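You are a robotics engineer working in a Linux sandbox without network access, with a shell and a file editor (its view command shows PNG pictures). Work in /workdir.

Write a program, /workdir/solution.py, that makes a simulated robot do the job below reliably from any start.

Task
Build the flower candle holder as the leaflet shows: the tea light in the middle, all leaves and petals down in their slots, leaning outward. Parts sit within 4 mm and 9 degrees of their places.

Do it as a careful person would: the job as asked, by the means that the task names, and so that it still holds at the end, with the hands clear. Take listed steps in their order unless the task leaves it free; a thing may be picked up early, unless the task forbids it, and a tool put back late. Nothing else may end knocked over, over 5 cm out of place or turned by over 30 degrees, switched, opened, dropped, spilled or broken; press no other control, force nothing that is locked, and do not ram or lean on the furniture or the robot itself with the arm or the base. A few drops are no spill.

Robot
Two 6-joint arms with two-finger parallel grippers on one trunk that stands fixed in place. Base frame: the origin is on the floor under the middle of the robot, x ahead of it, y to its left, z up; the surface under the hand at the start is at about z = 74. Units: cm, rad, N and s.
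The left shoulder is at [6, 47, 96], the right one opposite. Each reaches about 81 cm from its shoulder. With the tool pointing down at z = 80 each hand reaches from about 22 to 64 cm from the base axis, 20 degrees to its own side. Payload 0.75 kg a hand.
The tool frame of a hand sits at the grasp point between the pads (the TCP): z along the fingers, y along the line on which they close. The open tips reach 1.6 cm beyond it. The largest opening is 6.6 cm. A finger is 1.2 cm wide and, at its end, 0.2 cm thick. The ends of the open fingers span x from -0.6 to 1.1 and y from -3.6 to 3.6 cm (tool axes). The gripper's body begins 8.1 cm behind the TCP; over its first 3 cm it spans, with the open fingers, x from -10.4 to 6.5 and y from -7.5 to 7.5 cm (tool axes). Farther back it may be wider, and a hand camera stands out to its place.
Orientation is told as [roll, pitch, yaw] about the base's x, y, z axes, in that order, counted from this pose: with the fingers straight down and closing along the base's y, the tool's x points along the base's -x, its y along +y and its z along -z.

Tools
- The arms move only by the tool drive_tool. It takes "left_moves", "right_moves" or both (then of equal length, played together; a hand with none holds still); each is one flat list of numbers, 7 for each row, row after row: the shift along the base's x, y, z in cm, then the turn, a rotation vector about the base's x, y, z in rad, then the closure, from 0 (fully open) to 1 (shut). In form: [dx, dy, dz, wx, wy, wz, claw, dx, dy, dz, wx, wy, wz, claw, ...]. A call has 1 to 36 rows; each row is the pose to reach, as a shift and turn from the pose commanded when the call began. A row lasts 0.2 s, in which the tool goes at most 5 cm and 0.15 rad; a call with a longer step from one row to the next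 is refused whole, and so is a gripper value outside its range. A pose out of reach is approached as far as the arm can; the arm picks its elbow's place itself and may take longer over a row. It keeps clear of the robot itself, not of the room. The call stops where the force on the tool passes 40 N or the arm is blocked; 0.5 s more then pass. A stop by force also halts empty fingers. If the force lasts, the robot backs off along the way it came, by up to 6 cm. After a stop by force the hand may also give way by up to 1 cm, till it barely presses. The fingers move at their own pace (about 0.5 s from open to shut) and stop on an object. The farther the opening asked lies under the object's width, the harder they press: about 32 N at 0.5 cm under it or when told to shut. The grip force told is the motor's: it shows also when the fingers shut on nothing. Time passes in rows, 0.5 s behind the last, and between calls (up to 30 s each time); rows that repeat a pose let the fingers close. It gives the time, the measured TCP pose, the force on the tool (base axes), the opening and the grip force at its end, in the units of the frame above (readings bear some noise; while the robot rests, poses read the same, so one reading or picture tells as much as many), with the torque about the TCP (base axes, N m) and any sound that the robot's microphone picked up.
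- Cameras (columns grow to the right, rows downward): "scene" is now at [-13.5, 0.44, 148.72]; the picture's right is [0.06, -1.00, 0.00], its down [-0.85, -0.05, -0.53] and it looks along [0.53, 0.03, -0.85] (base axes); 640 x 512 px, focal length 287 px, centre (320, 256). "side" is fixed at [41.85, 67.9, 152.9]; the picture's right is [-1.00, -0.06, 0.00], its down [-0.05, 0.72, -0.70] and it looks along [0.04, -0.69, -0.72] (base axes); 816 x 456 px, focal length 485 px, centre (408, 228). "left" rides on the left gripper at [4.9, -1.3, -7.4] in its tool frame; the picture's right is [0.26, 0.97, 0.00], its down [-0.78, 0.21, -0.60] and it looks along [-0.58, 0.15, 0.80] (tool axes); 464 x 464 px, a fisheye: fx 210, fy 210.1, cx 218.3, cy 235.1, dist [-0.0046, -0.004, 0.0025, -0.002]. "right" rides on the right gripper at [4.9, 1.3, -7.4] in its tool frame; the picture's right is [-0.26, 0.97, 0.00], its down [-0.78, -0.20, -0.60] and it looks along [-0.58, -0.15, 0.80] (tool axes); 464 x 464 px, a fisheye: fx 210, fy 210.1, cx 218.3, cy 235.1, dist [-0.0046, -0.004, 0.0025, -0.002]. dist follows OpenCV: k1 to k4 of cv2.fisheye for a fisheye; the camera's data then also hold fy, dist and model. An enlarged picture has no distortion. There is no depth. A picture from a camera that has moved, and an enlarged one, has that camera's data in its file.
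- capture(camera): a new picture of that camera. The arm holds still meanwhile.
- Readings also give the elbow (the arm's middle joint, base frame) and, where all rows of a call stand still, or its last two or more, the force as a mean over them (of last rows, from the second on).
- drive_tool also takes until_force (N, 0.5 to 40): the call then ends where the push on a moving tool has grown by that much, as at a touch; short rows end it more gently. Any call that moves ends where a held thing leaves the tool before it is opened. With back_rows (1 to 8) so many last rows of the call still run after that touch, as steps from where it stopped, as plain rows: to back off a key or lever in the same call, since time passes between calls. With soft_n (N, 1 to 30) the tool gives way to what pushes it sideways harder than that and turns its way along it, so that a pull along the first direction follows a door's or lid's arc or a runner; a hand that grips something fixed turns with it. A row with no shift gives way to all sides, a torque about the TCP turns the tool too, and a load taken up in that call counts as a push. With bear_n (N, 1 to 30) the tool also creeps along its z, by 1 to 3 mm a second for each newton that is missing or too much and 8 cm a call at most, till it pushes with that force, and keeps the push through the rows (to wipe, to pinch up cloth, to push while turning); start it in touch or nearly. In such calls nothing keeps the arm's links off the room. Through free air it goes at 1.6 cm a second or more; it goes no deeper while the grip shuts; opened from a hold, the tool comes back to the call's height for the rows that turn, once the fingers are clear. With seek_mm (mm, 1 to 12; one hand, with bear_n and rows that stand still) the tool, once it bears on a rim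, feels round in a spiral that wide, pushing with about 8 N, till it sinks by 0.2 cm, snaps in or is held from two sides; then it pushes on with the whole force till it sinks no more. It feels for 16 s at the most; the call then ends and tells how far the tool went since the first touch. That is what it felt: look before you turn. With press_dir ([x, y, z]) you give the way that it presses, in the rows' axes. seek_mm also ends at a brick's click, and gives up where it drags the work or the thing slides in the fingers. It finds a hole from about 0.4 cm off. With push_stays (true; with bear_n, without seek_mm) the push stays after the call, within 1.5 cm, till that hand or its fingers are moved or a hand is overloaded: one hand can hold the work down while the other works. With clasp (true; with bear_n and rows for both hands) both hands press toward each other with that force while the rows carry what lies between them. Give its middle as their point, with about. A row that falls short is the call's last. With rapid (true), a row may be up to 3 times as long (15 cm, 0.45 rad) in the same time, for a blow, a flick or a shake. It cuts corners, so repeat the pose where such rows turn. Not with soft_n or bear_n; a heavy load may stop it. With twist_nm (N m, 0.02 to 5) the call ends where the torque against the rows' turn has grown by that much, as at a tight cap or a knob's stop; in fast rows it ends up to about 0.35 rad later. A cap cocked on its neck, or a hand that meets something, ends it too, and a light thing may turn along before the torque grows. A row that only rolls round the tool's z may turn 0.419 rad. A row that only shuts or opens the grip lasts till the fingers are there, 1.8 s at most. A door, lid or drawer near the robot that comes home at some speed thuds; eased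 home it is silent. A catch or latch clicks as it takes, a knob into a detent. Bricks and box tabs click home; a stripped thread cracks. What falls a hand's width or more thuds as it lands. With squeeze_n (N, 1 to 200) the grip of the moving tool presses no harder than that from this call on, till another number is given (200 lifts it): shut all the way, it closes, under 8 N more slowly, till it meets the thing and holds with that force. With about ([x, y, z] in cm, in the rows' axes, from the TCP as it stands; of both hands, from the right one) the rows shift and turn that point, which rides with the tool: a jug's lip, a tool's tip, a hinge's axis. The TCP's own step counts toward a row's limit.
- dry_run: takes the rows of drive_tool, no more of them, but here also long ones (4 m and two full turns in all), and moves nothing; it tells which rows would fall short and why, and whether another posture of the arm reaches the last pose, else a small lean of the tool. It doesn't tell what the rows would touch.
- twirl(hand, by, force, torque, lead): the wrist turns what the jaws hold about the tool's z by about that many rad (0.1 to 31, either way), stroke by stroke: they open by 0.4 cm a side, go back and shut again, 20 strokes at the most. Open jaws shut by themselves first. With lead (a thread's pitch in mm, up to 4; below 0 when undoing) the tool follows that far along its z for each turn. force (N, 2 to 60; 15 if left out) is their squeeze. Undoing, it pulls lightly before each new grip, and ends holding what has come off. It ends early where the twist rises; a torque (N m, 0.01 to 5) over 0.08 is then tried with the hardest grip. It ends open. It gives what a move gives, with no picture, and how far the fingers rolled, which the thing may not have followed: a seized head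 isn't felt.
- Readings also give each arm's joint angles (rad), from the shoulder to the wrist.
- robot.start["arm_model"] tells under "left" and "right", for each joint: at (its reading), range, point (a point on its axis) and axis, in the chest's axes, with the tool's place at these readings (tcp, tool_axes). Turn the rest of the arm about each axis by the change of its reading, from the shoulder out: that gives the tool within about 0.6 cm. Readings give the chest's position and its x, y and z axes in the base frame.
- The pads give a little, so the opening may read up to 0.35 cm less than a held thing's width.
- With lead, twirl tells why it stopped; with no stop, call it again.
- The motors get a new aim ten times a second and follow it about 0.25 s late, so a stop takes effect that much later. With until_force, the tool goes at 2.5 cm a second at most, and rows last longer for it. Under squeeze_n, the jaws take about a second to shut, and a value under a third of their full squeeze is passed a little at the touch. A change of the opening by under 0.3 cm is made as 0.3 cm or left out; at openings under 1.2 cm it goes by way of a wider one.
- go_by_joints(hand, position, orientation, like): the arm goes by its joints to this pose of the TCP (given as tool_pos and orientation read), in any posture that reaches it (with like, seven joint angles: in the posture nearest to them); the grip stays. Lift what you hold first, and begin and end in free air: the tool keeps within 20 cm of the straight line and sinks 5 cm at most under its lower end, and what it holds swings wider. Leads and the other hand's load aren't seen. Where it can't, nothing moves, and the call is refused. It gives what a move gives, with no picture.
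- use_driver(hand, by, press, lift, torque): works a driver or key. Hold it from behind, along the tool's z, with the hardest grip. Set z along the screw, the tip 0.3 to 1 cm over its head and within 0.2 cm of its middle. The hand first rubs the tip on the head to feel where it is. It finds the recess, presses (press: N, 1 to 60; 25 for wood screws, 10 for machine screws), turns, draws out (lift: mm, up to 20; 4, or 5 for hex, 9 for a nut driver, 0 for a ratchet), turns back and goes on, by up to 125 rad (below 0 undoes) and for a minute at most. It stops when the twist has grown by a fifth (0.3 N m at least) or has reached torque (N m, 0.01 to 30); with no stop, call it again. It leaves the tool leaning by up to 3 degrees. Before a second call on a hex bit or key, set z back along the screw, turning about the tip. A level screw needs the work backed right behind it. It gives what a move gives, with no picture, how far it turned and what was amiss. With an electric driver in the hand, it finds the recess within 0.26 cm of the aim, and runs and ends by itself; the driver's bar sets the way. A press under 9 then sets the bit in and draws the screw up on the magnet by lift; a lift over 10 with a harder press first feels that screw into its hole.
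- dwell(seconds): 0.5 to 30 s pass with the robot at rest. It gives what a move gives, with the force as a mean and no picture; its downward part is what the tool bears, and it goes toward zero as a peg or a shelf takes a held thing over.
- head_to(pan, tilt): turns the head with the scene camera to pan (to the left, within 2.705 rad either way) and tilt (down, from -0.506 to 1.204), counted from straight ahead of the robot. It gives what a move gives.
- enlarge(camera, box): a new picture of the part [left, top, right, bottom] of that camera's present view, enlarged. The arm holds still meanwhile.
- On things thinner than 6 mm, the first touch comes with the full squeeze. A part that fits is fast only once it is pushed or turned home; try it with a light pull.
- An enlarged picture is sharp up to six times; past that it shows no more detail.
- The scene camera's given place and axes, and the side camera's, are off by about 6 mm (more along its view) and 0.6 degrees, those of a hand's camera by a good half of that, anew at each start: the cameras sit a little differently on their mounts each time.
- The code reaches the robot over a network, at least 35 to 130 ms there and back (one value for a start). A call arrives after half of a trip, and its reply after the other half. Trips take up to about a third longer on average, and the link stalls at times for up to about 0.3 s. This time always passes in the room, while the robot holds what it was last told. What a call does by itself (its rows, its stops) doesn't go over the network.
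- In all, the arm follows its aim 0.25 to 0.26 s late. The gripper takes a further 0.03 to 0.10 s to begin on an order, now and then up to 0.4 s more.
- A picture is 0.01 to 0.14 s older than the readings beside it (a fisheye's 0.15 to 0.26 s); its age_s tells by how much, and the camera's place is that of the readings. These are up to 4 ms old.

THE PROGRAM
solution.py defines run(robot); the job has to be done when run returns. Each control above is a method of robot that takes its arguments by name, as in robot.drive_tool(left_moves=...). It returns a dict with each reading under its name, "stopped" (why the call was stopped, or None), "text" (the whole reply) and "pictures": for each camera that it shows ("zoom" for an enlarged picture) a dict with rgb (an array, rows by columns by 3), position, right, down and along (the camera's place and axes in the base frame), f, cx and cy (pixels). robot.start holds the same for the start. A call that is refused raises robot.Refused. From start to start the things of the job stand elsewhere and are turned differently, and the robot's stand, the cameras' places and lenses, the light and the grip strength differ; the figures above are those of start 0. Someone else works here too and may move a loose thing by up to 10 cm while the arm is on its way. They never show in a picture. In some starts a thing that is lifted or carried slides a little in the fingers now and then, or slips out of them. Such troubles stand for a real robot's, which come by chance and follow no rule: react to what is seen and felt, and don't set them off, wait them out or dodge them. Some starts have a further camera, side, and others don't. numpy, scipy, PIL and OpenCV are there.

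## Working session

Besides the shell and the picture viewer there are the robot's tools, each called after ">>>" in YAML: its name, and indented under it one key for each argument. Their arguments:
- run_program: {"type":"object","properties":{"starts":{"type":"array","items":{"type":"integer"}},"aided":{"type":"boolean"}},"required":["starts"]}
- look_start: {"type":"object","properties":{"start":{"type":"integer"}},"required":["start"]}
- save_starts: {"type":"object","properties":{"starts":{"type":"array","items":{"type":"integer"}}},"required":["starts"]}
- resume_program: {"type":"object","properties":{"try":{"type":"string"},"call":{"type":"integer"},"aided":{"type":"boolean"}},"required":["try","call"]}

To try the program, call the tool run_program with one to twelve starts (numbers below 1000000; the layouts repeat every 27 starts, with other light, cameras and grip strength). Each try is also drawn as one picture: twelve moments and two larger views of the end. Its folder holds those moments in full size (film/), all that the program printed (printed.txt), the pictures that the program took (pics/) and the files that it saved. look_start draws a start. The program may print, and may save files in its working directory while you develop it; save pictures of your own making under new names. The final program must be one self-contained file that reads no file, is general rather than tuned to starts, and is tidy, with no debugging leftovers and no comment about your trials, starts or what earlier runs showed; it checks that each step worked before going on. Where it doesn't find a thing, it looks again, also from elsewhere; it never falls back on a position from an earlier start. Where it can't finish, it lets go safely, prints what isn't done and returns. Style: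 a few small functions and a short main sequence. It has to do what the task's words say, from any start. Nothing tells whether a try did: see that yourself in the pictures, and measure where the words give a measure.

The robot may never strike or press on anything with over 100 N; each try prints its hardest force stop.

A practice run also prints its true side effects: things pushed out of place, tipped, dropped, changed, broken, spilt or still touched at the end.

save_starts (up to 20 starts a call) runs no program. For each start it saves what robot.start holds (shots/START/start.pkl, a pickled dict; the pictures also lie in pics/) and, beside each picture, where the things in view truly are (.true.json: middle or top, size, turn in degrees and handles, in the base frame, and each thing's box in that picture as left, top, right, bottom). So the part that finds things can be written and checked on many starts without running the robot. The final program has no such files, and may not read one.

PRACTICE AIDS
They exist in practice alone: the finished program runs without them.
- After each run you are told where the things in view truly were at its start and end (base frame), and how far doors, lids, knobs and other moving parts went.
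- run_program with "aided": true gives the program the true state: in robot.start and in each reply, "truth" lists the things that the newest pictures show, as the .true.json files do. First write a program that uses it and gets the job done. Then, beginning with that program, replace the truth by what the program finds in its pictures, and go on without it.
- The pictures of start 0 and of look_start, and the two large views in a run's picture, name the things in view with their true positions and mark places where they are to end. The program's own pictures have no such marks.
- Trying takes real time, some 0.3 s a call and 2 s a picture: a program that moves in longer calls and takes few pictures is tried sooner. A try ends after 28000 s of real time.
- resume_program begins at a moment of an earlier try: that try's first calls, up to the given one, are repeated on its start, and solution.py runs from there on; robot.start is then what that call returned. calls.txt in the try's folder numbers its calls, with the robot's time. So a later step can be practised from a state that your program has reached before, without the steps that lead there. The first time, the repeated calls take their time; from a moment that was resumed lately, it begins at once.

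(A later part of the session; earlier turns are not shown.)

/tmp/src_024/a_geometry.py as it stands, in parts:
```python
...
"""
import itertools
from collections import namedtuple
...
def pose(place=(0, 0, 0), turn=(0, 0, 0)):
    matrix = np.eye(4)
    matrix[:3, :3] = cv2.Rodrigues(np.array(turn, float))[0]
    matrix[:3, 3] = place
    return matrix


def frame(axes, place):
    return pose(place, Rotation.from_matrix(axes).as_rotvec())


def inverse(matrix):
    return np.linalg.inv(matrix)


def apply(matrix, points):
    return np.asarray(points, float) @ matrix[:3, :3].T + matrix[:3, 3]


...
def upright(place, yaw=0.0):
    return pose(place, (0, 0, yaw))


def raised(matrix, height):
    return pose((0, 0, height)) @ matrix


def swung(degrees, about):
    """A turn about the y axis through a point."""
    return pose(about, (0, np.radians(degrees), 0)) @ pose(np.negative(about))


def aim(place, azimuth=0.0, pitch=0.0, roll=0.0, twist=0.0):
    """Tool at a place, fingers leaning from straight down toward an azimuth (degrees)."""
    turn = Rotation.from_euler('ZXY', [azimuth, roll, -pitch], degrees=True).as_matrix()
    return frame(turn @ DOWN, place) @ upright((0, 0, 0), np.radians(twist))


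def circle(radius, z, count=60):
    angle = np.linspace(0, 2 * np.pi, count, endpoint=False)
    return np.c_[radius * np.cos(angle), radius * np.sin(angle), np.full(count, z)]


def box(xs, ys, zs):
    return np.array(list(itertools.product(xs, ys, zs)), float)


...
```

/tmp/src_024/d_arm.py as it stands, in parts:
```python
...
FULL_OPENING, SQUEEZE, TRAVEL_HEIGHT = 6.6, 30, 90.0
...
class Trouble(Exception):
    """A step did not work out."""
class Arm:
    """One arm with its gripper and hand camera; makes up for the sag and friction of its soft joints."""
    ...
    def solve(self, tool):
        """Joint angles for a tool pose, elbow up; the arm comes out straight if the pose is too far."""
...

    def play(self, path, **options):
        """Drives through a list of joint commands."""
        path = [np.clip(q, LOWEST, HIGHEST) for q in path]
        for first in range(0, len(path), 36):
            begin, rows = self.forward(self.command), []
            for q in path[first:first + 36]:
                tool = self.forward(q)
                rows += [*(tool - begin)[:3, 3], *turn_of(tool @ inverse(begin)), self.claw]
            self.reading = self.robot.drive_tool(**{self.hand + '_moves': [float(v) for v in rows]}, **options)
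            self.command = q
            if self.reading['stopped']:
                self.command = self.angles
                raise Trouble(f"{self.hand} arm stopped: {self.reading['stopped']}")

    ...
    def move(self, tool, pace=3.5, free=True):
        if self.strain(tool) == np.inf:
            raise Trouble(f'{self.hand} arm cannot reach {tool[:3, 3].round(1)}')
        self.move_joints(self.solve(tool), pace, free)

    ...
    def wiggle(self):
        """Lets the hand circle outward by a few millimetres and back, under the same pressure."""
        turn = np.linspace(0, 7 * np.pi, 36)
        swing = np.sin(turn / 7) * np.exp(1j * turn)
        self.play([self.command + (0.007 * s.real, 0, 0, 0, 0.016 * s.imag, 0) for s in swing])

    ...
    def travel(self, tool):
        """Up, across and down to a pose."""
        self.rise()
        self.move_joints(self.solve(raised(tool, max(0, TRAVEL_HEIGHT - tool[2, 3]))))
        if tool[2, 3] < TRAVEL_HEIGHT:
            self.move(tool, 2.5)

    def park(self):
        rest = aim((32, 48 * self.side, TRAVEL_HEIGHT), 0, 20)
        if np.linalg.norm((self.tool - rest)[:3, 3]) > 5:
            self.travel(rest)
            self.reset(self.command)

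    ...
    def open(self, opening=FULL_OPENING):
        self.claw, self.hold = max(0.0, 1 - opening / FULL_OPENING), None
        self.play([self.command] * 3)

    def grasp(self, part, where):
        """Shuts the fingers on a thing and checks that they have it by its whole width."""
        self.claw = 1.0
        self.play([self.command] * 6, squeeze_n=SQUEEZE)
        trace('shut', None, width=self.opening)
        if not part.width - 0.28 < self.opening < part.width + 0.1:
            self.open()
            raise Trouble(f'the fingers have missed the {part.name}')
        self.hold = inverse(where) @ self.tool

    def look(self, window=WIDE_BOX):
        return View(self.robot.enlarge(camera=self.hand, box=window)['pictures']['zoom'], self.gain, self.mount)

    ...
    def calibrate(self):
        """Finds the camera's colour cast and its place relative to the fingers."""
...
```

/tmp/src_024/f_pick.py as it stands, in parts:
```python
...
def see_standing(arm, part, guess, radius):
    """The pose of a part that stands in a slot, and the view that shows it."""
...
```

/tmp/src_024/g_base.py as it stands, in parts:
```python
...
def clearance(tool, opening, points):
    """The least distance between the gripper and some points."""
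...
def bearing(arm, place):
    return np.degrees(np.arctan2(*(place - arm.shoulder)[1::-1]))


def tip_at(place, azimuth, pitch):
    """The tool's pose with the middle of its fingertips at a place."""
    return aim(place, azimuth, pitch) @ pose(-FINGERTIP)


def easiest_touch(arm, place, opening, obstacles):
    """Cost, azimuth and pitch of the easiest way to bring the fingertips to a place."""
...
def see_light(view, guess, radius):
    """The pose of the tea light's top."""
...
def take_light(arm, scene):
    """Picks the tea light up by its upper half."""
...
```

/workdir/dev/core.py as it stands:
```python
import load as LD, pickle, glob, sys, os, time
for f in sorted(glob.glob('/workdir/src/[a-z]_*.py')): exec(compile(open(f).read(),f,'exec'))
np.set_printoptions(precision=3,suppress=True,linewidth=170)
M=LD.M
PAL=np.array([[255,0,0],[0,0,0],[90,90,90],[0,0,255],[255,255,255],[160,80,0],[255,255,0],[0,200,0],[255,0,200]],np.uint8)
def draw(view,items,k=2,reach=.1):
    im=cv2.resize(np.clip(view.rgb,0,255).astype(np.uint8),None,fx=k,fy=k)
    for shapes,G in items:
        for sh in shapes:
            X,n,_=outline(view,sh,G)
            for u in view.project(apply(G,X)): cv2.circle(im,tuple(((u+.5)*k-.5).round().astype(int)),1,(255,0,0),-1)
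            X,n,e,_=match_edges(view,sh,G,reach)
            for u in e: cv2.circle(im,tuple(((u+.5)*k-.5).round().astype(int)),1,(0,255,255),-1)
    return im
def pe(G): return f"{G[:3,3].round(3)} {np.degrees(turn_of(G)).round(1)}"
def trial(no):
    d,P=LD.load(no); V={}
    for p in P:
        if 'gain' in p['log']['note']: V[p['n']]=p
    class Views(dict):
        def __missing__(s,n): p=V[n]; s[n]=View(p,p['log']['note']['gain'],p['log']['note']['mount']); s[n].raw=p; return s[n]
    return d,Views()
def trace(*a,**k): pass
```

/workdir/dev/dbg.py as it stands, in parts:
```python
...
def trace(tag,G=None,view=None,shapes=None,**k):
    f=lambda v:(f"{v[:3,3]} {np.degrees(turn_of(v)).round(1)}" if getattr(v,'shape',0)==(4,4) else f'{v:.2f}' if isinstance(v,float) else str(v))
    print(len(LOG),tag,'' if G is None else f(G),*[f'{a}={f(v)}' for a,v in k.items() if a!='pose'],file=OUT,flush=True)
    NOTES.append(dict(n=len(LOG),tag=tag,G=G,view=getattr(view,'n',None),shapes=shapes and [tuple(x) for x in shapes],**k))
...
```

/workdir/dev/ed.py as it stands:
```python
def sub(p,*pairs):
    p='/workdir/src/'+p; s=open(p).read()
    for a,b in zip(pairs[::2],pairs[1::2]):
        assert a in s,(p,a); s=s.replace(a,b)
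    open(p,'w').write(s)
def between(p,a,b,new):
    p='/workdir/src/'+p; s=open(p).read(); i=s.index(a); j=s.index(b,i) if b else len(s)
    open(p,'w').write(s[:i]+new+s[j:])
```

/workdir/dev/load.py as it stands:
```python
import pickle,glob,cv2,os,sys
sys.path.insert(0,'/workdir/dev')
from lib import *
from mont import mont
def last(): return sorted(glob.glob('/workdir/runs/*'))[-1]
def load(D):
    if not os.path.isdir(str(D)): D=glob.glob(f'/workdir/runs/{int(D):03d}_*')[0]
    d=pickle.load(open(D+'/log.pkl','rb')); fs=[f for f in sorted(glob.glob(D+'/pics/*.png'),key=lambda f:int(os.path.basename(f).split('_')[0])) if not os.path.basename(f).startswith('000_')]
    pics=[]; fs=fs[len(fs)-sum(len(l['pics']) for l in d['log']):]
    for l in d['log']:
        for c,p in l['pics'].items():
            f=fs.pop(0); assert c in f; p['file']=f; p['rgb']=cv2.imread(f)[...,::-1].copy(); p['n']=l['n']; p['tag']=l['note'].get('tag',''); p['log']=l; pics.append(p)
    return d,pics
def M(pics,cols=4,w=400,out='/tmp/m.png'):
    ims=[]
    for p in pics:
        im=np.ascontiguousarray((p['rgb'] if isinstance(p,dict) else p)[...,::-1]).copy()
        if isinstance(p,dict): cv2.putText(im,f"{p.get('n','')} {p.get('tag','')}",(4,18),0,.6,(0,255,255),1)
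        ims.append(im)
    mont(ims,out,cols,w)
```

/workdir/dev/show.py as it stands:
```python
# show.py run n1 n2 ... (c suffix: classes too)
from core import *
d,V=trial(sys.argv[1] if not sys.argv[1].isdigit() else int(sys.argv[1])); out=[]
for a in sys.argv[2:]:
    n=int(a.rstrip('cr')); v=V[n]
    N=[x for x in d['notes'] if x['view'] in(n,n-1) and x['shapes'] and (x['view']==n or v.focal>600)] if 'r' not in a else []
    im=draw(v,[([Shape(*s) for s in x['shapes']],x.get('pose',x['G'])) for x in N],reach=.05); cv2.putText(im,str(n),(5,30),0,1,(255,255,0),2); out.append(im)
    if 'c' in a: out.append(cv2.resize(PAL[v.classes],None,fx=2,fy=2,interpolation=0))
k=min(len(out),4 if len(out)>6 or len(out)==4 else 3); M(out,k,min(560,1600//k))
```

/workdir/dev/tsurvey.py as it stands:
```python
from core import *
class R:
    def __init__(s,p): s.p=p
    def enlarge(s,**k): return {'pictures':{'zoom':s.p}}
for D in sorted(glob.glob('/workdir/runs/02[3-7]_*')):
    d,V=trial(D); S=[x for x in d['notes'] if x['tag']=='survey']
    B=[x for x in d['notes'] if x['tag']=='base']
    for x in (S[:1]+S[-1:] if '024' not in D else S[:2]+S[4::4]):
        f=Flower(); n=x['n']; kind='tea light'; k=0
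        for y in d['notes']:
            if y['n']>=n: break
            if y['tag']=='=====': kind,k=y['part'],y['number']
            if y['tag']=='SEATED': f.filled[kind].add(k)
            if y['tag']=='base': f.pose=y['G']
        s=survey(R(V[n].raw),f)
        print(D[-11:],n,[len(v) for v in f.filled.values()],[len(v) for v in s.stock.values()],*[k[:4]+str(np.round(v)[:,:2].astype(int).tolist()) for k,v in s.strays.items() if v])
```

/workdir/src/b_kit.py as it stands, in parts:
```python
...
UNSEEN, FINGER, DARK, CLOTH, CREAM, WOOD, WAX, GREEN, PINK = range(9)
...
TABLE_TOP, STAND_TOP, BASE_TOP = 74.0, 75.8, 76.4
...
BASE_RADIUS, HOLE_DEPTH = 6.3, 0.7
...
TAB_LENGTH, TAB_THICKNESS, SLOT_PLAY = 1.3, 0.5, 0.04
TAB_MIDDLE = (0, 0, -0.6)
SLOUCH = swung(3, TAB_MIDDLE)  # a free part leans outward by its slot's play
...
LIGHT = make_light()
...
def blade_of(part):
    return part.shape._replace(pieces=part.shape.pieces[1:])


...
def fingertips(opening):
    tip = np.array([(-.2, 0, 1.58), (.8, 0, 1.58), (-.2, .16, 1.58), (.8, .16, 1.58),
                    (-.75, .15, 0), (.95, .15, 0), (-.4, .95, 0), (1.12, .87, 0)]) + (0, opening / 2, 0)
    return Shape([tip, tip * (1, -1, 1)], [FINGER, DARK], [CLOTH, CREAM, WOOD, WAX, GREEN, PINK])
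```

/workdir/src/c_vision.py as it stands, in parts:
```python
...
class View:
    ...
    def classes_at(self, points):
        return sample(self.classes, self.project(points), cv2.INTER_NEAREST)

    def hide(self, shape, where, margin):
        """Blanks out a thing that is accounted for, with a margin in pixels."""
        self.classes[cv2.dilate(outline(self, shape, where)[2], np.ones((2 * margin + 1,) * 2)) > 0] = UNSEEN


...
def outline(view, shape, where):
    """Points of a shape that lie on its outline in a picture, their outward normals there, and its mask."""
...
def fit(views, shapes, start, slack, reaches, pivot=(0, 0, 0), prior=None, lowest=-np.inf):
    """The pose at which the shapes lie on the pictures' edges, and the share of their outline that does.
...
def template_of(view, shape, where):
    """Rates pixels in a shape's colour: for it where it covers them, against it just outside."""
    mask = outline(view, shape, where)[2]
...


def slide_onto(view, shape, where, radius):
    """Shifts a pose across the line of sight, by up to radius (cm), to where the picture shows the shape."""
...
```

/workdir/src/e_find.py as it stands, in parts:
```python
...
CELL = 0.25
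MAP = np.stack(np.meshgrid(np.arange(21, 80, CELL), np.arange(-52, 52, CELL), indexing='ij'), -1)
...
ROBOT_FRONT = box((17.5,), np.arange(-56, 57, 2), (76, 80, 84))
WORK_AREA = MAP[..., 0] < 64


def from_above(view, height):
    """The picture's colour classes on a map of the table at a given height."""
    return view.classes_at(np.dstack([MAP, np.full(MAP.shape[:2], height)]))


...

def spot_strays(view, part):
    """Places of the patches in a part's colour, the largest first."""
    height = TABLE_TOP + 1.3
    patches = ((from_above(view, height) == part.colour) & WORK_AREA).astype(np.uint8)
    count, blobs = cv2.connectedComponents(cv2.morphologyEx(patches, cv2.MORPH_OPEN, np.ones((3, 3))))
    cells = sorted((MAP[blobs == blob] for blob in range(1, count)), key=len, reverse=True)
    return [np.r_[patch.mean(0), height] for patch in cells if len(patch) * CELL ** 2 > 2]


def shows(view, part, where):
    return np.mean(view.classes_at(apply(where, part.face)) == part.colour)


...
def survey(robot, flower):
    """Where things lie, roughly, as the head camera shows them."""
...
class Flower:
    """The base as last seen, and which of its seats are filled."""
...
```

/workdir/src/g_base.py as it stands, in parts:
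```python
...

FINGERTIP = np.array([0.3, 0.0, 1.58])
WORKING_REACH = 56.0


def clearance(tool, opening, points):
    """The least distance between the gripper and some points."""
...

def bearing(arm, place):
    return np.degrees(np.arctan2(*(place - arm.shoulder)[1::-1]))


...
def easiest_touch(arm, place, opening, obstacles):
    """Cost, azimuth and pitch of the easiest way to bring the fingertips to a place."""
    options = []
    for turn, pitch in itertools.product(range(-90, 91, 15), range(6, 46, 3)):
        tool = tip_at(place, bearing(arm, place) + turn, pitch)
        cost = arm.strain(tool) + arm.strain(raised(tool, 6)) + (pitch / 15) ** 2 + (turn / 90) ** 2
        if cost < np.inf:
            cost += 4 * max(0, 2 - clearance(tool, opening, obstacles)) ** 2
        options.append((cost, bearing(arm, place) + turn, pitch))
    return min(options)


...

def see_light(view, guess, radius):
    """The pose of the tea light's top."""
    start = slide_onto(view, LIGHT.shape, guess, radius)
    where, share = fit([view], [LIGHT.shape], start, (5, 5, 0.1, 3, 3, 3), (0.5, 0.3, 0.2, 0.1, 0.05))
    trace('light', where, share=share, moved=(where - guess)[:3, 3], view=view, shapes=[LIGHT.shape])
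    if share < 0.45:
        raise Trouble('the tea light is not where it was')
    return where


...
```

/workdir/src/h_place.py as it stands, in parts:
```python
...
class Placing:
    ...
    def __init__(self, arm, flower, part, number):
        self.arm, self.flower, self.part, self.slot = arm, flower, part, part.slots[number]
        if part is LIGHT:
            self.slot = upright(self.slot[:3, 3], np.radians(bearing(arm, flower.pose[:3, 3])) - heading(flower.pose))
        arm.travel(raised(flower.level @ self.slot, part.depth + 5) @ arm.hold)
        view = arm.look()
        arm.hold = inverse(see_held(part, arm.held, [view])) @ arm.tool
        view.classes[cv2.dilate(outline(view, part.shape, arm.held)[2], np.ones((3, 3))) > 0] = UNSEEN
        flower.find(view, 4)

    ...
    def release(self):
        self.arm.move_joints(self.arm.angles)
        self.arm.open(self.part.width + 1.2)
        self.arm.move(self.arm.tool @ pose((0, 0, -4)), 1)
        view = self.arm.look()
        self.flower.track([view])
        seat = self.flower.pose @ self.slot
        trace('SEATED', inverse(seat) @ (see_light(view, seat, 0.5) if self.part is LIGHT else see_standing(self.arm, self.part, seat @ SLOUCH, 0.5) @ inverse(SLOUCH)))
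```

View /tmp/m.png

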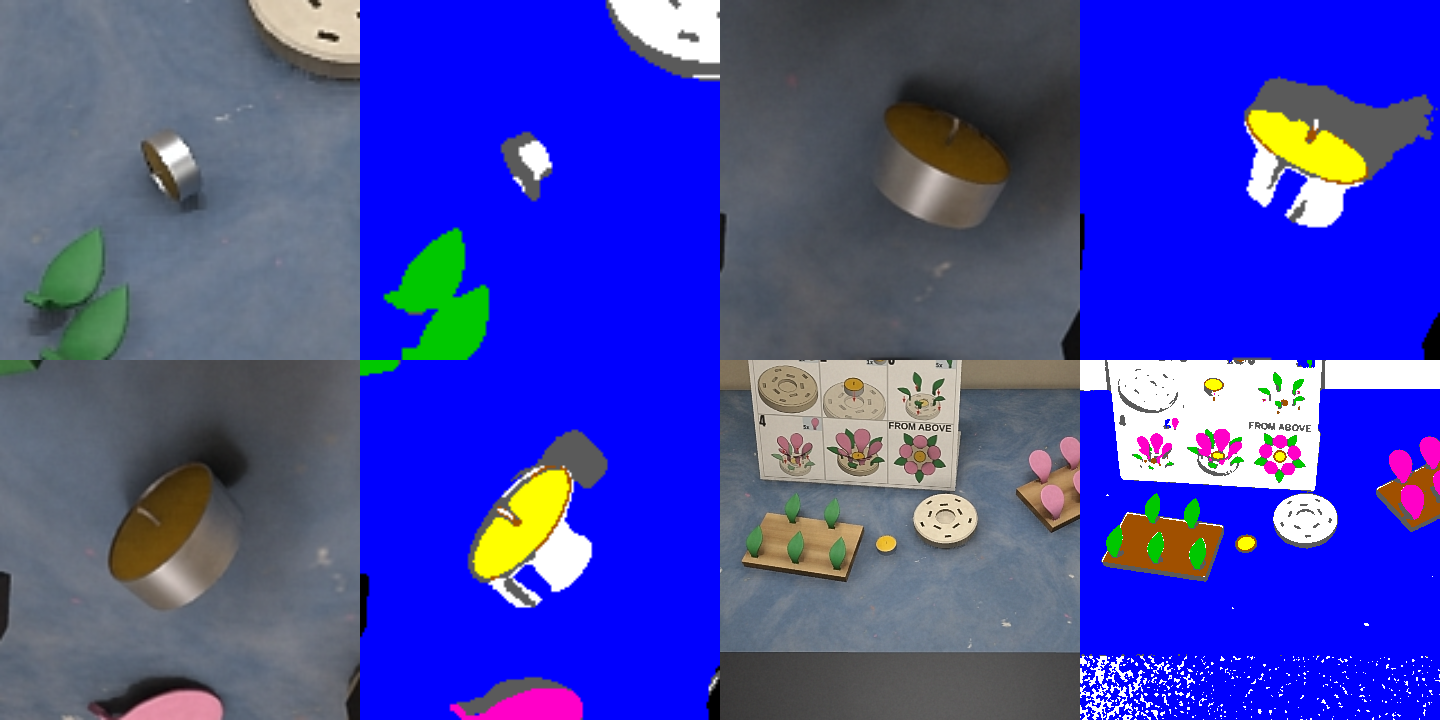

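```bash
cd /workdir/dev; python - <<'E'
from ed import *
between('e_find.py',"def spot_strays(","def shows(",'''def patches(cells, least, most):
    """Middles of the connected patches of a map with an area between two limits, the nearest to the robot first."""
    count, blobs = cv2.connectedComponents(cv2.morphologyEx(cells.astype(np.uint8), cv2.MORPH_OPEN, np.ones((3, 3))))
    found = [MAP[blobs == blob] for blob in range(1, count)]
    return sorted((np.r_[patch.mean(0), LYING_HEIGHT] for patch in found
                   if least < len(patch) * CELL ** 2 < most and patch[:, 0].mean() < FARTHEST), key=tuple)


def spot_strays(view, part):
    """Places of loose things of a kind, the leaflet's pictures aside. The tea light may show its metal cup only."""
    top = from_above(view, LYING_HEIGHT).copy()
    for contour in cv2.findContours((top == CREAM).astype(np.uint8), cv2.RETR_EXTERNAL, cv2.CHAIN_APPROX_NONE)[0]:
        if contour[:, 0, 1].max() == len(MAP) - 1:
            cv2.drawContours(top, [contour], 0, CREAM, cv2.FILLED)
    found = patches(top == part.colour, 2, 80)
    return patches(top > DARK, 0, 0) if False else found or (patches(top != CLOTH, 4, 25) if part is LIGHT else [])


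''')
sub('e_find.py',"    return patches(top > DARK, 0, 0) if False else found or (patches(top != CLOTH, 4, 25) if part is LIGHT else [])","    return found or (patches((top != CLOTH) & (top != UNSEEN), 4, 25) if part is LIGHT else [])",
"WORK_AREA = MAP[..., 0] < 64\n","LYING_HEIGHT, FARTHEST = TABLE_TOP + 1.4, 68\n")
sub('d_arm.py',"def grasp(self, part, where):","def grasp(self, part, where, width):",
"part.width - 0.28 < self.opening < part.width + 0.1:","width - 0.3 < self.opening < width + (0.1 if width == part.width else 0.5):",
'''    def grasp(self, part, where, width):
        """Shuts the fingers on a thing and checks that they have it by its whole width."""
        self.claw = 1.0
        self.play([self.command] * 6, squeeze_n=SQUEEZE)
''','''    def squeeze(self, force):
        self.claw = 1.0
        self.play([self.command] * 6, squeeze_n=force)

    def grasp(self, part, where, width):
        """Shuts the fingers on a thing and checks that they have it by the expected width."""
        self.squeeze(SQUEEZE)
''',
'''    def play(self, path''','''    def strain_near(self, tool):
        """The mean strain at a pose and on the way down to it."""
        return (self.strain(tool) + self.strain(raised(tool, 6))) / 2

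    def play(self, path''')
open('/workdir/src/f_pick.py','w').write('''
# ---------------------------------------------------------------- grips

# 'hold' is the tool's pose in the gripped thing's frame.
Grip = namedtuple('Grip', 'cost hold width')
FINGERTIP, PAD = np.array([0.3, 0.0, 1.58]), np.array([0.25, 0.0, 1.1])
BODY = (-10.4, 6.5), (-7.5, 7.5), (-20.0, -8.1)
NO_OBSTACLES = np.zeros((1, 3))


def crowding(tool, opening, obstacles, floor=TABLE_TOP):
    """The cost of a gripper's pose for coming near obstacles or the floor under it."""
    local = apply(inverse(tool), obstacles)
    blocks = [((-0.8, 1.1), np.array([-1, 1]) * (opening / 2 + 0.6), (0.5, 1.6)),
              ((-1.2, 1.3), np.array([-1, 1]) * (opening / 2 + 1.5), (-1.5, 0.5)),
              ((-2.5, 2.5), np.array([-1, 1]) * (opening / 2 + 4.0), (-8.1, -1.5)), BODY]
    gap = min(np.linalg.norm(local - local.clip(*np.transpose(block)), axis=1).min() for block in blocks)
    tips, body = (apply(tool, points)[:, 2].min() - floor for points in (fingertips(opening).pieces, box(*BODY)))
    return 4 * min(0, gap - 2) ** 2 + 20 * min(0, tips) ** 2 + 4 * min(0, body - 2) ** 2


def cheapest(grips, extra):
    """The least of own plus extra cost over some grips, and the grip that has it."""
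    best = np.inf, None
    for grip in sorted(grips, key=lambda grip: grip.cost):
        if grip.cost < best[0]:
            best = min(best, (grip.cost + extra(grip), grip), key=lambda option: option[0])
    return best


@functools.cache
def placing_grips(waist, width):
    """Grips on a blade's edges, where it is widest, that leave its tab in the camera's sight."""
    return [Grip((pitch - 22) ** 2 / 100 + roll ** 2 / 80 + twist ** 2 / 150,
                 aim(waist, 0, pitch, roll, twist) @ pose(-PAD), width)
            for pitch in range(10, 39, 4) for roll in (0, -8, 8, -15, 15) for twist in (0, -7, 7, -14, 14)]


def seat_strain(arm, seat, hold):
    """How awkward it is to bring a hold to a seat, which may turn out to lie a little differently."""
    turned = [min(12, arm.strain(seat @ pose(turn=(0, -0.09, yaw)) @ hold)) for yaw in (-0.11, 0.11)]
    return (arm.strain_near(seat @ hold) + np.mean(turned)) / 2


def best_grip(arm, part, source, seat, obstacles=NO_OBSTACLES):
    """Cost and grip of the easiest way to bring a leaf or petal from where it is to a seat."""
    def extra(grip):
        cost = arm.strain_near(source @ grip.hold) + seat_strain(arm, seat, grip.hold)
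        return cost if cost == np.inf else cost + crowding(source @ grip.hold, part.width + 1.6, obstacles)

    return cheapest(placing_grips(tuple(part.waist), part.width), extra)


# ---------------------------------------------------------------- taking things

def see_loose(view, part, guess, radius):
    """The pose of a thing that lies or stands within a radius of a guess."""
    if part is LIGHT:
        shape, slack, lowest = part.shape, (5, 5, 0.1), -np.inf
    elif guess[2, 2] > 0.95:
        shape, slack, lowest = blade_of(part), (3, 1.2, 2), 0.3
    else:
        shape, slack, lowest = part.shape, (3, 3, 3), -np.inf
    reaches = (0.8, 0.6) * (radius > 1) + (0.4, 0.3, 0.2, 0.1, 0.05)
    start = slide_onto(view, shape, guess, radius)
    where, share = fit([view], [shape], start, (*slack, 3, 3, 3), reaches, part.waist, lowest=lowest)
    trace('loose', where, share=share, moved=(where - guess)[:3, 3], view=view, shapes=[shape])
    if share < 0.45:
        raise Trouble(f'the {part.name} is not where it was')
    return where


def see_held(part, guess, views, lowest=-np.inf):
    """The pose of a held part, which may have swung between the pads; it doesn't show below 'lowest'."""
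    slack, tries = (2, 3, 2, .2, .2, .2), []
    for swing in (0, 15, -15, 30, -30):
        start = guess @ swung(swing, part.waist)
        tries.append(fit(views[:1], [part.shape], start, slack, (0.4, 0.3, 0.2, 0.1), part.waist, lowest=lowest))
        if tries[-1][1] > 0.75:
            break
    where, share = max(tries, key=lambda found: found[1] + 0.15 * (found is tries[0]))
    trace('  held', None, share=share, tries=len(tries), rel=inverse(guess @ pose(part.waist)) @ where @ pose(part.waist), view=views[0], shapes=[part.shape], pose=where)
    if share < 0.45:
        raise Trouble(f'the {part.name} has shifted in the fingers')
    return fit(views, [part.shape], where, slack, (0.1, 0.05, 0.03), part.waist, lowest=lowest)[0]


def close_in(arm, part, where, grip):
    """Brings the open fingers round a thing, looking again after every move, and shuts them."""
    if grip is None:
        raise Trouble(f'the {part.name} is out of reach')
    for height, radius in ((3, 1.5), (0, 0.6), (0, 0.6), (0, 0.6)):
        arm.move(raised(where, height) @ grip.hold, 1.5 if height else 1)
        where = see_loose(arm.look(), part, where, radius)
        if np.abs(inverse(where @ grip.hold) @ arm.tool)[:3, 3].max() < 0.15:
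            break
    trace('grip', inverse(where @ grip.hold) @ arm.tool)
    arm.grasp(part, where, grip.width)


def draw_out(arm, part):
    """Sets a gripped part straight in its slot, where it would jam otherwise, and lifts it clear."""
    standing, tab = arm.held, box((-TAB_THICKNESS / 2,), (-0.3, 0, 0.3), (-0.5, -0.7, -0.9))
    for lean in (-3, -5, -1, -4):
        straight = standing @ swung(lean, TAB_MIDDLE) @ arm.hold
        arm.move(straight, 0.3, free=False)
        arm.move(raised(straight, 2.5), 0.4, free=False)
        for _ in range(2):
            trace('lift', None, rise=arm.tool[2, 3] - straight[2, 3], width=arm.opening)
            view = arm.look()
            if np.mean(view.classes_at(apply(see_held(part, arm.held, [view]), tab)) == part.colour) > 0.7:
                return
            trace('jam')
            arm.wiggle()
    arm.move(straight, 0.3)
    arm.open()
    raise Trouble(f'the {part.name} is stuck in its slot')


def take_standing(arm, part, source, seat):
    """Takes a part from its stand with a grip that suits its seat."""
    grip = best_grip(arm, part, source, seat)[1]
    if grip is None:
        raise Trouble(f'the {part.name} is out of reach')
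    arm.open()
    arm.travel(raised(source, 7) @ grip.hold)
    source = see_loose(arm.look(), part, source, 5)
    close_in(arm, part, source, best_grip(arm, part, source, seat)[1])
    draw_out(arm, part)
''')
sub('f_pick.py',"(apply(tool, points)[:, 2].min()","(apply(tool, points)[..., 2].min()")
sub('a_geometry.py',"import itertools","import functools\nimport itertools")
between('g_base.py',"FINGERTIP =","def bearing","WORKING_REACH = 56.0\n\n\n")
sub('g_base.py',"            cost += 4 * max(0, 2 - clearance(tool, opening, obstacles)) ** 2\n","            cost += crowding(tool, opening, obstacles)\n")
between('g_base.py',"def see_light",None,'''def take_light(arm, light, obstacles):
    """Picks the upright tea light up by its upper half."""
    _, azimuth, pitch = easiest_touch(arm, light[:3, 3] - (0, 0, 0.6), 5.4, obstacles)
    trace('take light', None, azimuth=azimuth, pitch=pitch)
    hold = tip_at((0, 0, 0.5 * np.sin(np.radians(pitch)) - 0.8), 0, pitch)
    arm.open(5.6)
    close_in(arm, LIGHT, upright(light[:3, 3], np.radians(azimuth)), Grip(0, hold, LIGHT.width))
    arm.move(raised(arm.tool, 3), 1)

''')
sub('h_place.py',"        view.classes[cv2.dilate(outline(view, part.shape, arm.held)[2], np.ones((3, 3))) > 0] = UNSEEN\n","        view.hide(part.shape, arm.held, 1)\n",
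"(see_light(view, seat, 0.5) if self.part is LIGHT else see_standing(self.arm, self.part, seat @ SLOUCH, 0.5) @ inverse(SLOUCH))","see_loose(view, self.part, seat @ SLOUCH, 0.5) @ inverse(SLOUCH)")
open('/workdir/src/i_stray.py','w').write('''
# ---------------------------------------------------------------- things that lie loose

LAYING_SQUEEZE, STEEPEST = 8, 55


def lowest_point(part, where):
    return apply(where, part.solid)[:, 2].min()


def see_lying(view, part, near):
    """The pose of a loose thing, from among all the ways in which it may lie near a place."""
    def cover(where):
        return np.sum(template_of(view, part.shape, where) * np.isin(view.classes, part.shape.inside))

    starts = [upright((*near[:2], floor), yaw) @ rest for rest in part.rests
              for floor, yaw in zip(itertools.cycle((TABLE_TOP, BASE_TOP)), np.radians(range(0, 360, 10)))]
    if part is LIGHT:
        starts = [start for start in starts if apply(inverse(start), view.camera[:3, 3])[2] > 2]
    starts = sorted((slide_onto(view, part.shape, start, 4) for start in starts), key=cover, reverse=True)
    slack = (10, 10, 0.1 if part is LIGHT else 10, 2, 2, 2)
    fits = [fit([view], [part.shape], start, slack, (.8, .6, .4, .3, .2, .1, .05), part.waist) for start in starts[:12]]
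    where, share = max(fits, key=lambda found: found[1] + cover(found[0]) / max(1, cover(starts[0]))
                       + 0.2 * min(0, lowest_point(part, found[0]) - TABLE_TOP + 0.5))
    trace('lying', where, share=share, tilt=np.degrees(np.arccos(where[2, 2])), roll=np.degrees(np.arcsin(where[2, 1])), low=lowest_point(part, where), view=view, shapes=[part.shape])
    if share < 0.55:
        raise Trouble(f'the {part.name} is not clearly seen')
    return where


def look_for(arm, part, near, obstacles):
    """Looks at a place from above, and from other sides if the thing doesn't show clearly."""
    tools = [aim(near, bearing(arm, near) + turn, pitch) @ pose((0, 0, -7))
             for turn in range(-150, 151, 30) for pitch in (8, 16, 26, 36)]
    costs = np.array([arm.strain(tool) + crowding(tool, FULL_OPENING, obstacles) + 10 * (1 + tool[2, 2])
                      + 0.2 * abs(arm.solve(tool)[5]) for tool in tools])
    arm.open()
    for _ in range(3):
        if costs.min() == np.inf:
            break
        tool = tools[costs.argmin()]
        arm.travel(tool)
        try:
            return see_lying(arm.look(), part, near)
        except Trouble:
            costs += [3 * (1 + other[:3, 0] @ tool[:3, 0]) for other in tools]
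    raise Trouble(f'no {part.name} at {near[:2].round()}')


def lies_ready(part, where):
    """Whether a thing lies the way from which it can be taken to be put in."""
    return where[2, :3] @ part.rests[0][2, :3] > np.cos(np.radians(22))


def lean_at_rest(part, hold):
    """How far the fingers would lean (degrees) if what they hold lay ready."""
    fingers = (part.rests[0] @ hold)[:3, 2]
    return (np.degrees(np.arctan2(fingers[0], -fingers[2])) + 110) % 360 - 110


def fetching_grips(part):
    """Grips across a thing's waist or tab from all round, about which it can swing between the pads."""
    pinches = [(part.waist, part.width, 0)] + [(TAB_MIDDLE, part.tab, 0.5)] * (part is not LIGHT)
    grips = []
    for (point, width, cost), pitch, roll, twist in itertools.product(
            pinches, range(-180, 180, 10), (0, -12, 12, -24, 24), (0, 180)):
        hold = aim(point, 0, pitch) @ pose(turn=(np.radians(roll), 0, 0)) @ pose(turn=(0, 0, np.radians(twist)))
        cost += roll ** 2 / 200 + abs(lean_at_rest(part, hold)) / 40 + twist / 360
        grips.append(Grip(cost, hold @ pose(-PAD), width))
    return grips


def fetch(arm, part, where, obstacles):
    """Picks a lying thing up in whatever way is easiest."""
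    def extra(grip):
        tool = where @ grip.hold
        cost = arm.strain_near(tool) + 4 * (1 + tool[2, 2]) if tool[2, 2] < -0.6 else np.inf
        return cost if cost == np.inf else cost + crowding(tool, grip.width + 1.6, obstacles, lowest_point(part, where))

    cost, grip = cheapest(fetching_grips(part), extra)
    if grip is None:
        raise Trouble(f'the {part.name} is out of reach')
    trace('fetch', None, cost=cost, width=grip.width, lean=lean_at_rest(part, grip.hold), slope=np.degrees(np.arccos(-(where @ grip.hold)[2, 2])), roll=np.degrees(np.arcsin(grip.hold[1, 2])), flip=grip.hold[1, 1] < 0)
    arm.move(raised(where, 7) @ grip.hold)
    arm.open(grip.width + 1.8)
    close_in(arm, part, where, grip)
    arm.move(raised(arm.tool, 4), 1)


def laying_path(part, hold):
    """Tool poses that lay a held thing down ready at the origin.

    If the hand can't lean that far, the thing is set on its end and rolled over it, swinging between the pads.
    """
    lean, pinch = lean_at_rest(part, hold), apply(hold, PAD)
    first, last = np.clip(lean, -STEEPEST, STEEPEST), np.clip(lean, -25, 25)
    where, tools = part.rests[0], []
    angles = np.linspace(0, lean - first, 8 if abs(lean) > 30 else 1)
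    for index, angle in enumerate(angles):
        turned = swung(angle, (0, 0, 0)) @ part.rests[0]
        edge = part.solid[apply(turned, part.solid)[:, 2].argmin()]
        where = pose(apply(where, edge) * (1, 1, 0) - apply(turned, edge)) @ turned
        tilt = lean if len(angles) == 1 else last + (first - last) * min(1, index / 3)
        tools.append(where @ swung(lean - angle - tilt, pinch) @ hold)
    return tools[::-1]


def free_place(arm, part, path, obstacles):
    """A pose on the table with room to lay a thing down by a path and to take it up again."""
    def remoteness(spot):
        gap = np.linalg.norm((obstacles - spot)[:, :2], axis=1).min()
        return (max(0, 13 - gap) + 0.3 * max(0, abs(np.linalg.norm((spot - arm.shoulder)[:2]) - 38) - 6)
                + 0.05 * np.linalg.norm(spot - arm.tool[:3, 3]))

    def cost(place):
        tools = [place @ tool for tool in (path[0], path[len(path) // 2], path[-1], again)]
        strain = sum(arm.strain_near(tool) for tool in tools) + remoteness(place[:3, 3]) / 4
        return strain if strain == np.inf else strain + sum(crowding(tool, 5, obstacles, 0) for tool in tools)

    again = part.rests[0] @ aim(part.waist, 0, 10 if part is LIGHT else 24) @ pose(-PAD)
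    spots = sorted(box(range(26, 47, 3), range(-48, 49, 4), (TABLE_TOP,)), key=remoteness)[:10]
    return min((upright(spot, yaw) for spot in spots for yaw in np.radians(range(0, 360, 15))), key=cost)


def lay_down(arm, part, obstacles):
    """Lays the held thing on a free part of the table, ready to be taken."""
    path = laying_path(part, arm.hold)
    place = free_place(arm, part, path, obstacles)
    trace('lay', place, lean=lean_at_rest(part, arm.hold))
    arm.travel(raised(place, 2) @ path[0])
    if len(path) > 1:
        arm.squeeze(LAYING_SQUEEZE)
    for tool in path:
        arm.move(raised(place, -0.3) @ tool, 0.7, free=False)
        trace('  laying', inverse(place @ tool) @ arm.tool, width=arm.opening)
    arm.open(arm.opening + 1.5)
    arm.move(raised(arm.tool, 4), 1)
    return place
''')
E
cat > e_stray.py <<'E'
def run(robot):
    left, right = arms = Arm(robot, 'left'), Arm(robot, 'right')
    flower = Flower()
    for arm in arms:
        arm.calibrate(); arm.park()
    scene = survey(robot, flower)
    for part,index in TODO:
      scene = survey(robot, flower)
      near=min(scene.strays[part.name],key=lambda p:np.hypot(*(p[:2]-index))); arm=left if near[1]>-3 else right
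      others=[p+circle(2.5,0,8) for v in scene.strays.values() for p in v if p is not near]
      obstacles=np.vstack([scene.clutter,scene.base+circle(BASE_RADIUS,0)]+others)
      try:
        trace('=====',None,part=part.name,near=near)
        where=look_for(arm,part,near,obstacles)
        fetch(arm,part,where,obstacles)
        v=arm.look(); arm.hold=inverse(see_held(part,arm.held,[v]))@arm.tool
        place=lay_down(arm,part,obstacles)
        where=look_for(arm,part,place[:3,3]+(0,0,1.4),obstacles)
        print(part.name,'ready',lies_ready(part,where),round(np.degrees(np.arccos(where[2,2]))),(where@pose(part.waist)-place)[:3,3])
        if lies_ready(part,where) and part is not LIGHT:
            cost,grip=best_grip(arm,part,where,where,obstacles); trace('direct',None,cost=cost)
            arm.move(raised(where,7)@grip.hold); close_in(arm,part,where,grip); arm.move(raised(arm.tool,3),1)
            v=arm.look(); arm.hold=inverse(see_held(part,arm.held,[v]))@arm.tool
            arm.travel(aim((72,-45,90) if arm is right else (60,45,90),0,40)); arm.open()
      except Trouble as t:
        trace('TROUBLE',None,why=str(t)); print(t); arm.open()
      arm.park()
E
echo "TODO=[(LEAF,(38,40)),(LEAF,(28,43)),(LEAF,(31,29)),(LEAF,(25,20)),(PETAL,(33,-28))]" > todo.py; python tsurvey.py | grep "start11\|start10\|27_"; ./mk.sh e_stray.py todo.py
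```

```text
024_start10 12 [0, 0, 0] [5, 5] tea [[46, 14]]
024_start10 45 [0, 0, 0] [5, 5] tea [[21, 44], [35, -30], [39, -36], [43, -28], [48, -34]]
024_start10 52 [0, 0, 0] [5, 5] tea [[37, 2]]
024_start10 56 [0, 0, 0] [5, 5] tea [[37, 2]]
024_start11 12 [0, 0, 0] [5, 5] tea [[43, 10]]
024_start11 50 [0, 0, 0] [5, 5] tea [[45, 17], [51, -26], [55, -33], [61, -26], [65, -33]]
024_start11 163 [1, 2, 0] [3, 5] tea [[51, -26], [55, -33], [61, -26], [65, -33]]
024_start11 331 [1, 5, 1] [0, 4] tea [[26, 3], [32, -4], [34, 6], [37, 2], [55, -34], [65, -33]]
/027_start5 12 [0, 0, 0] [0, 0] tea [[21, -29], [21, 30], [21, -42], [22, 41], [37, 9], [43, 43]] leaf[[29, 13], [35, 39], [42, 44]] peta[[26, -33], [30, -45], [34, -6], [36, -20], [37, -47]]
/027_start5 12 [0, 0, 0] [0, 0] tea [[21, -29], [21, 30], [21, -42], [22, 41], [37, 9], [43, 43]] leaf[[29, 13], [35, 39], [42, 44]] peta[[26, -33], [30, -45], [34, -6], [36, -20], [37, -47]]
```

>>> resume_program:
  try: "023_start0"
  call: 223
  aided: true

```text
start 0: the program ran to its end; ended at 575 s after 146 calls; force stops 0; side effects: none; picture: runs/028_start0/film.png
truly, at the start (base frame, cm): flower base middle [50.5, -2.2, 75.2], turned -96.0 degrees; yellow tea light middle [36.7, -0.3, 74.7], turned -90.0 degrees; clay leaf middle [44.0, 34.1, 77.0], turned -89.0 degrees; clay leaf middle [44.2, 26.1, 77.0], turned -89.0 degrees; clay leaf middle [44.4, 18.1, 77.0], turned -89.0 degrees; clay leaf middle [53.1, 30.3, 77.0], turned -89.0 degrees; clay leaf middle [53.3, 22.3, 77.0], turned -89.0 degrees; clay petal middle [59.5, -15.7, 77.8], turned -117.0 degrees; clay petal middle [55.9, -22.9, 77.9], turned -117.0 degrees; clay petal middle [52.3, -30.0, 77.8], turned -117.0 degrees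; clay petal middle [65.8, -23.4, 77.8], turned -117.0 degrees; clay petal middle [62.2, -30.5, 77.8], turned -117.0 degrees; leaf stand middle [46.5, 26.1, 74.9], turned -89.0 degrees
truly, at the end (base frame, cm): flower base middle [50.5, -2.2, 75.2], turned -96.0 degrees; yellow tea light middle [35.9, 7.1, 74.7], turned -74.0 degrees; clay leaf middle [27.2, 7.7, 75.6], turned 114.0 degrees; clay leaf middle [29.1, 14.6, 75.6], turned -16.0 degrees; clay leaf middle [31.7, 30.9, 74.4], turned -140.0 degrees; clay leaf middle [28.2, 41.3, 75.6], turned 79.0 degrees; clay leaf middle [44.2, 51.7, 75.6], turned -15.0 degrees; clay petal middle [77.0, -43.9, 74.2], turned -69.0 degrees; clay petal middle [21.1, -16.3, 74.2], turned -122.0 degrees; clay petal middle [26.8, -9.5, 74.2], turned -84.0 degrees; clay petal middle [43.8, -42.3, 74.2], turned 33.0 degrees; clay petal middle [27.3, -42.7, 74.2], turned -125.0 degrees; leaf stand middle [46.2, 26.1, 74.9], turned -89.0 degrees; petal stand middle [57.2, -24.0, 74.9], turned -116.0 degrees
35 !! [] stopped in row 7 (left hand): the held thing left the tool; the commanded pose is now the measured one
left arm stopped: stopped in row 7 (left hand): the held thing left the tool; the commanded pose is now the measured one
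the fingers have missed the leaf
the leaf has shifted in the fingers
103 !! [] stopped in row 5 (left hand): the held thing left the tool; the commanded pose is now the measured one
left arm stopped: stopped in row 5 (left hand): the held thing left the tool; the commanded pose is now the measured one
petal ready True 60 [ 0.13 -0.08  0.93]
calls 145 pictures 35 clock [575.2] cpu 16
```

```bash
cd /workdir/dev; grep -v survey ../runs/028_start0/trace.txt | cut -c1-150 | head -64; python - <<'E'
import pickle,sys
sys.path.insert(0,'.')
from core import *
d,V=trial(28); print([x['view'] for x in d['notes'] if x['tag'].strip() in('held','lying')])
E
```

```text
12 =====  part=leaf near=[38.13 39.99 75.4 ]
16 lying [39.82 40.66 75.34] [  19.9 -148.5    0.3] share=0.95 tilt=149.80 roll=3.63 low=73.52
16 fetch  cost=4.45 width=1.20 lean=152.00 slope=10.64 roll=0.00 flip=False
20 loose [39.79 41.09 76.11] [  20. -151.   -0.] share=0.98 moved=[-0.04  0.44  0.77]
22 loose [39.83 40.88 76.01] [  20.  -150.9   -0.2] share=0.95 moved=[ 0.04 -0.21 -0.1 ]
24 loose [39.83 40.88 76.06] [  19.9 -151.3   -0.8] share=0.92 moved=[ 0.   -0.    0.05]
26 loose [39.89 40.89 76.06] [  20.  -151.4   -0.5] share=0.94 moved=[ 0.06  0.   -0.  ]
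26 grip [-0.05 -0.02 -0.14] [-0.1 -0.2  0.1]
27 shut  width=1.09
29   held  share=0.98 tries=1 rel=[0.09 0.01 0.06] [-0.5  1.1  1.7]
29 lay [44. 48. 74.] [ 0.  0. 60.] lean=152.65
34   laying [-0.65 -0.4   0.07] [ 0.6 -0.8 -1. ] width=1.14
35 TROUBLE  why=left arm stopped: stopped in row 7 (left hand): the held thing left the tool; the commanded pose is now the measured one
40 =====  part=leaf near=[27.97 42.73 75.4 ]
44 lying [25.78 42.26 74.6 ] [31.9 60.7 46.1] share=0.91 tilt=66.50 roll=47.76 low=73.44
44 fetch  cost=3.32 width=3.00 lean=2.00 slope=23.93 roll=-24.00 flip=False
48 loose [26.62 42.53 75.69] [31.7 61.2 47.8] share=0.94 moved=[0.84 0.28 1.09]
50 loose [26.6  42.56 75.65] [30.5 60.1 46.8] share=0.96 moved=[-0.02  0.03 -0.04]
50 grip [ 0.02 -0.1   0.  ] [-1.5  0.7 -0.5]
51 shut  width=0.36
52 TROUBLE  why=the fingers have missed the leaf
57 =====  part=leaf near=[30.91 29.3  75.4 ]
61 lying [29.79 31.95 74.98] [ 65.9  20.8 -42. ] share=0.92 tilt=67.33 roll=43.84 low=73.57
61 fetch  cost=6.83 width=1.20 lean=-18.00 slope=30.11 roll=-24.00 flip=False
65 loose [30.86 31.73 75.67] [ 66.6  20.2 -40.5] share=0.90 moved=[ 1.07 -0.22  0.69]
67 loose [30.96 31.6  75.83] [ 69.2  18.5 -40.8] share=0.83 moved=[ 0.1  -0.13  0.16]
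69 loose [30.72 31.6  76.07] [ 68.7  18.3 -39.4] share=0.97 moved=[-0.24 -0.    0.23]
69 grip [-0.1   0.06 -0.06] [-0.1  0.4  1.8]
70 shut  width=1.09
72   held  share=0.29 tries=5 rel=[0.17 0.27 0.15] [ 0.  -1.3  0. ]
72 TROUBLE  why=the leaf has shifted in the fingers
77 =====  part=leaf near=[24.6 20.2 75.4]
81 lying [25.41 22.95 76.11] [ 118.5 -114.2   22.7] share=0.86 tilt=159.08 roll=-0.77 low=73.92
81 fetch  cost=4.86 width=1.20 lean=152.00 slope=1.19 roll=0.00 flip=False
85 loose [24.69 23.11 75.78] [ 115.6 -116.1   21.5] share=0.93 moved=[-0.72  0.16 -0.33]
87 loose [24.5  22.7  75.75] [ 115.  -116.    21.5] share=0.96 moved=[-0.19 -0.4  -0.03]
89 loose [24.56 22.69 75.76] [ 115.1 -116.1   20.8] share=0.95 moved=[ 0.05 -0.02  0.01]
89 grip [ 0.05 -0.04  0.03] [ 0.3  0.4 -0.2]
90 shut  width=1.09
92   held  share=0.99 tries=1 rel=[ 0.07 -0.13 -0.  ] [0.2 1.2 1.6]
92 lay [32. 20. 74.] [ 0.  0. 75.] lean=152.84
97   laying [ 0.12 -0.17  0.37] [-0.2 -0.4 -0.3] width=1.17
98   laying [0.41 0.08 0.18] [-0.1  0.1  0.2] width=1.17
99   laying [0.37 0.   0.16] [-0.1  0.1 -0.1] width=1.17
100   laying [0.37 0.02 0.23] [-0.1 -0.   0.1] width=1.17
101   laying [0.32 0.05 0.18] [-0.1 -0.   0.2] width=1.17
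102   laying [0.32 0.12 0.48] [-0.2 -0.4  0.1] width=1.17
103 TROUBLE  why=left arm stopped: stopped in row 5 (left hand): the held thing left the tool; the commanded pose is now the measured one
108 =====  part=petal near=[ 32.92 -28.4   75.4 ]
112 lying [ 31.56 -32.6   74.58] [-35.9  51.6  60.1] share=0.93 tilt=59.64 roll=-1.38 low=73.51
112 fetch  cost=0.08 width=5.00 lean=3.00 slope=1.43 roll=0.00 flip=False
116 loose [ 31.46 -32.49  74.81] [-35.4  52.9  59.7] share=0.92 moved=[-0.1   0.11  0.23]
118 loose [ 31.48 -32.37  74.91] [-35.7  53.7  59.5] share=0.95 moved=[0.02 0.11 0.11]
118 grip [0.05 0.05 0.05] [-0.  -1.  -0.5]
119 shut  width=4.81
121   held  share=0.96 tries=1 rel=[-0.05 -0.   -0.06] [-0.4 -0.2 -0.2]
121 lay [ 38. -20.  74.] [ 0.  0. 60.] lean=3.65
125   laying [-0.11  0.02  0.23] [-0.1 -0.  -0.1] width=4.81
132 lying [ 35.87 -24.03  74.53] [-32.6  52.8  53.4] share=0.95 tilt=59.59 roll=-1.91 low=73.48
132 direct  cost=0.51
135 loose [ 36.32 -24.19  75.14] [-33.3  53.6  51.7] share=0.95 moved=[ 0.45 -0.16  0.6 ]
137 loose [ 36.23 -24.04  75.11] [-32.9  53.6  51.9] share=0.96 moved=[-0.09  0.15 -0.03]
137 grip [-0.11 -0.1   0.14] [ 0.4 -0.1  0.2]
138 shut  width=4.81
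[16, 29, 44, 61, 72, 81, 92, 112, 121, 132, 140]
```

```bash
cd /workdir/dev; python show.py 28 26 29 50 69 72 92; python - <<'E'
from core import *
d,V=trial(28)
for l in d['log'][29:36]+d['log'][94:103]:
    r=l['reply']; print(l['n'],r['left_tool_pos'],r['left_force'],r['left_width'],r['left_finger_force'])
E
ls ../runs/028_start0/film
```

```text
30 [40.68, 40.76, 90.06] [2.1, 0.1, 0.3] 1.09 32.1
31 [45.61, 50.81, 90.04] [0.4, 0.7, -0.5] 1.09 32.7
32 [45.61, 50.84, 83.12] [1.9, 0.0, -2.3] 1.09 31.8
33 [45.61, 50.84, 83.13] [1.0, 0.1, -0.9] 1.14 10.7
34 [46.12, 51.06, 81.74] [-3.5, 5.4, 10.3] 1.14 8.2
35 [44.76, 49.52, 81.11] [1.9, -1.2, 1.8] 0.0 25.5
36 [44.74, 49.52, 81.08] [0.6, -0.1, 0.4] 6.6 0.0
95 [32.7, 23.24, 82.9] [-0.1, 0.0, -0.3] 1.09 31.7
96 [32.71, 23.23, 82.91] [-0.1, 0.1, 0.0] 1.14 10.6
97 [33.02, 23.47, 80.66] [-2.2, 5.2, 4.0] 1.17 8.9
98 [32.31, 21.75, 80.64] [-2.3, 5.4, 1.8] 1.17 8.4
99 [32.0, 20.29, 80.43] [-3.3, 6.0, 2.3] 1.17 8.7
100 [31.63, 19.0, 79.78] [-2.1, 6.2, 2.9] 1.17 8.5
101 [31.29, 17.82, 78.97] [-2.3, 6.6, 1.6] 1.17 9.0
102 [31.05, 17.21, 77.74] [3.0, -6.1, -2.9] 1.17 8.7
103 [31.12, 16.65, 76.98] [-0.1, 0.4, 0.9] 0.0 25.1
00_328s.png
01_328s.png
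02_346s.png
03_366s.png
04_387s.png
05_409s.png
06_457s.png
07_483s.png
08_509s.png
09_536s.png
10_565s.png
11_575s.png
```

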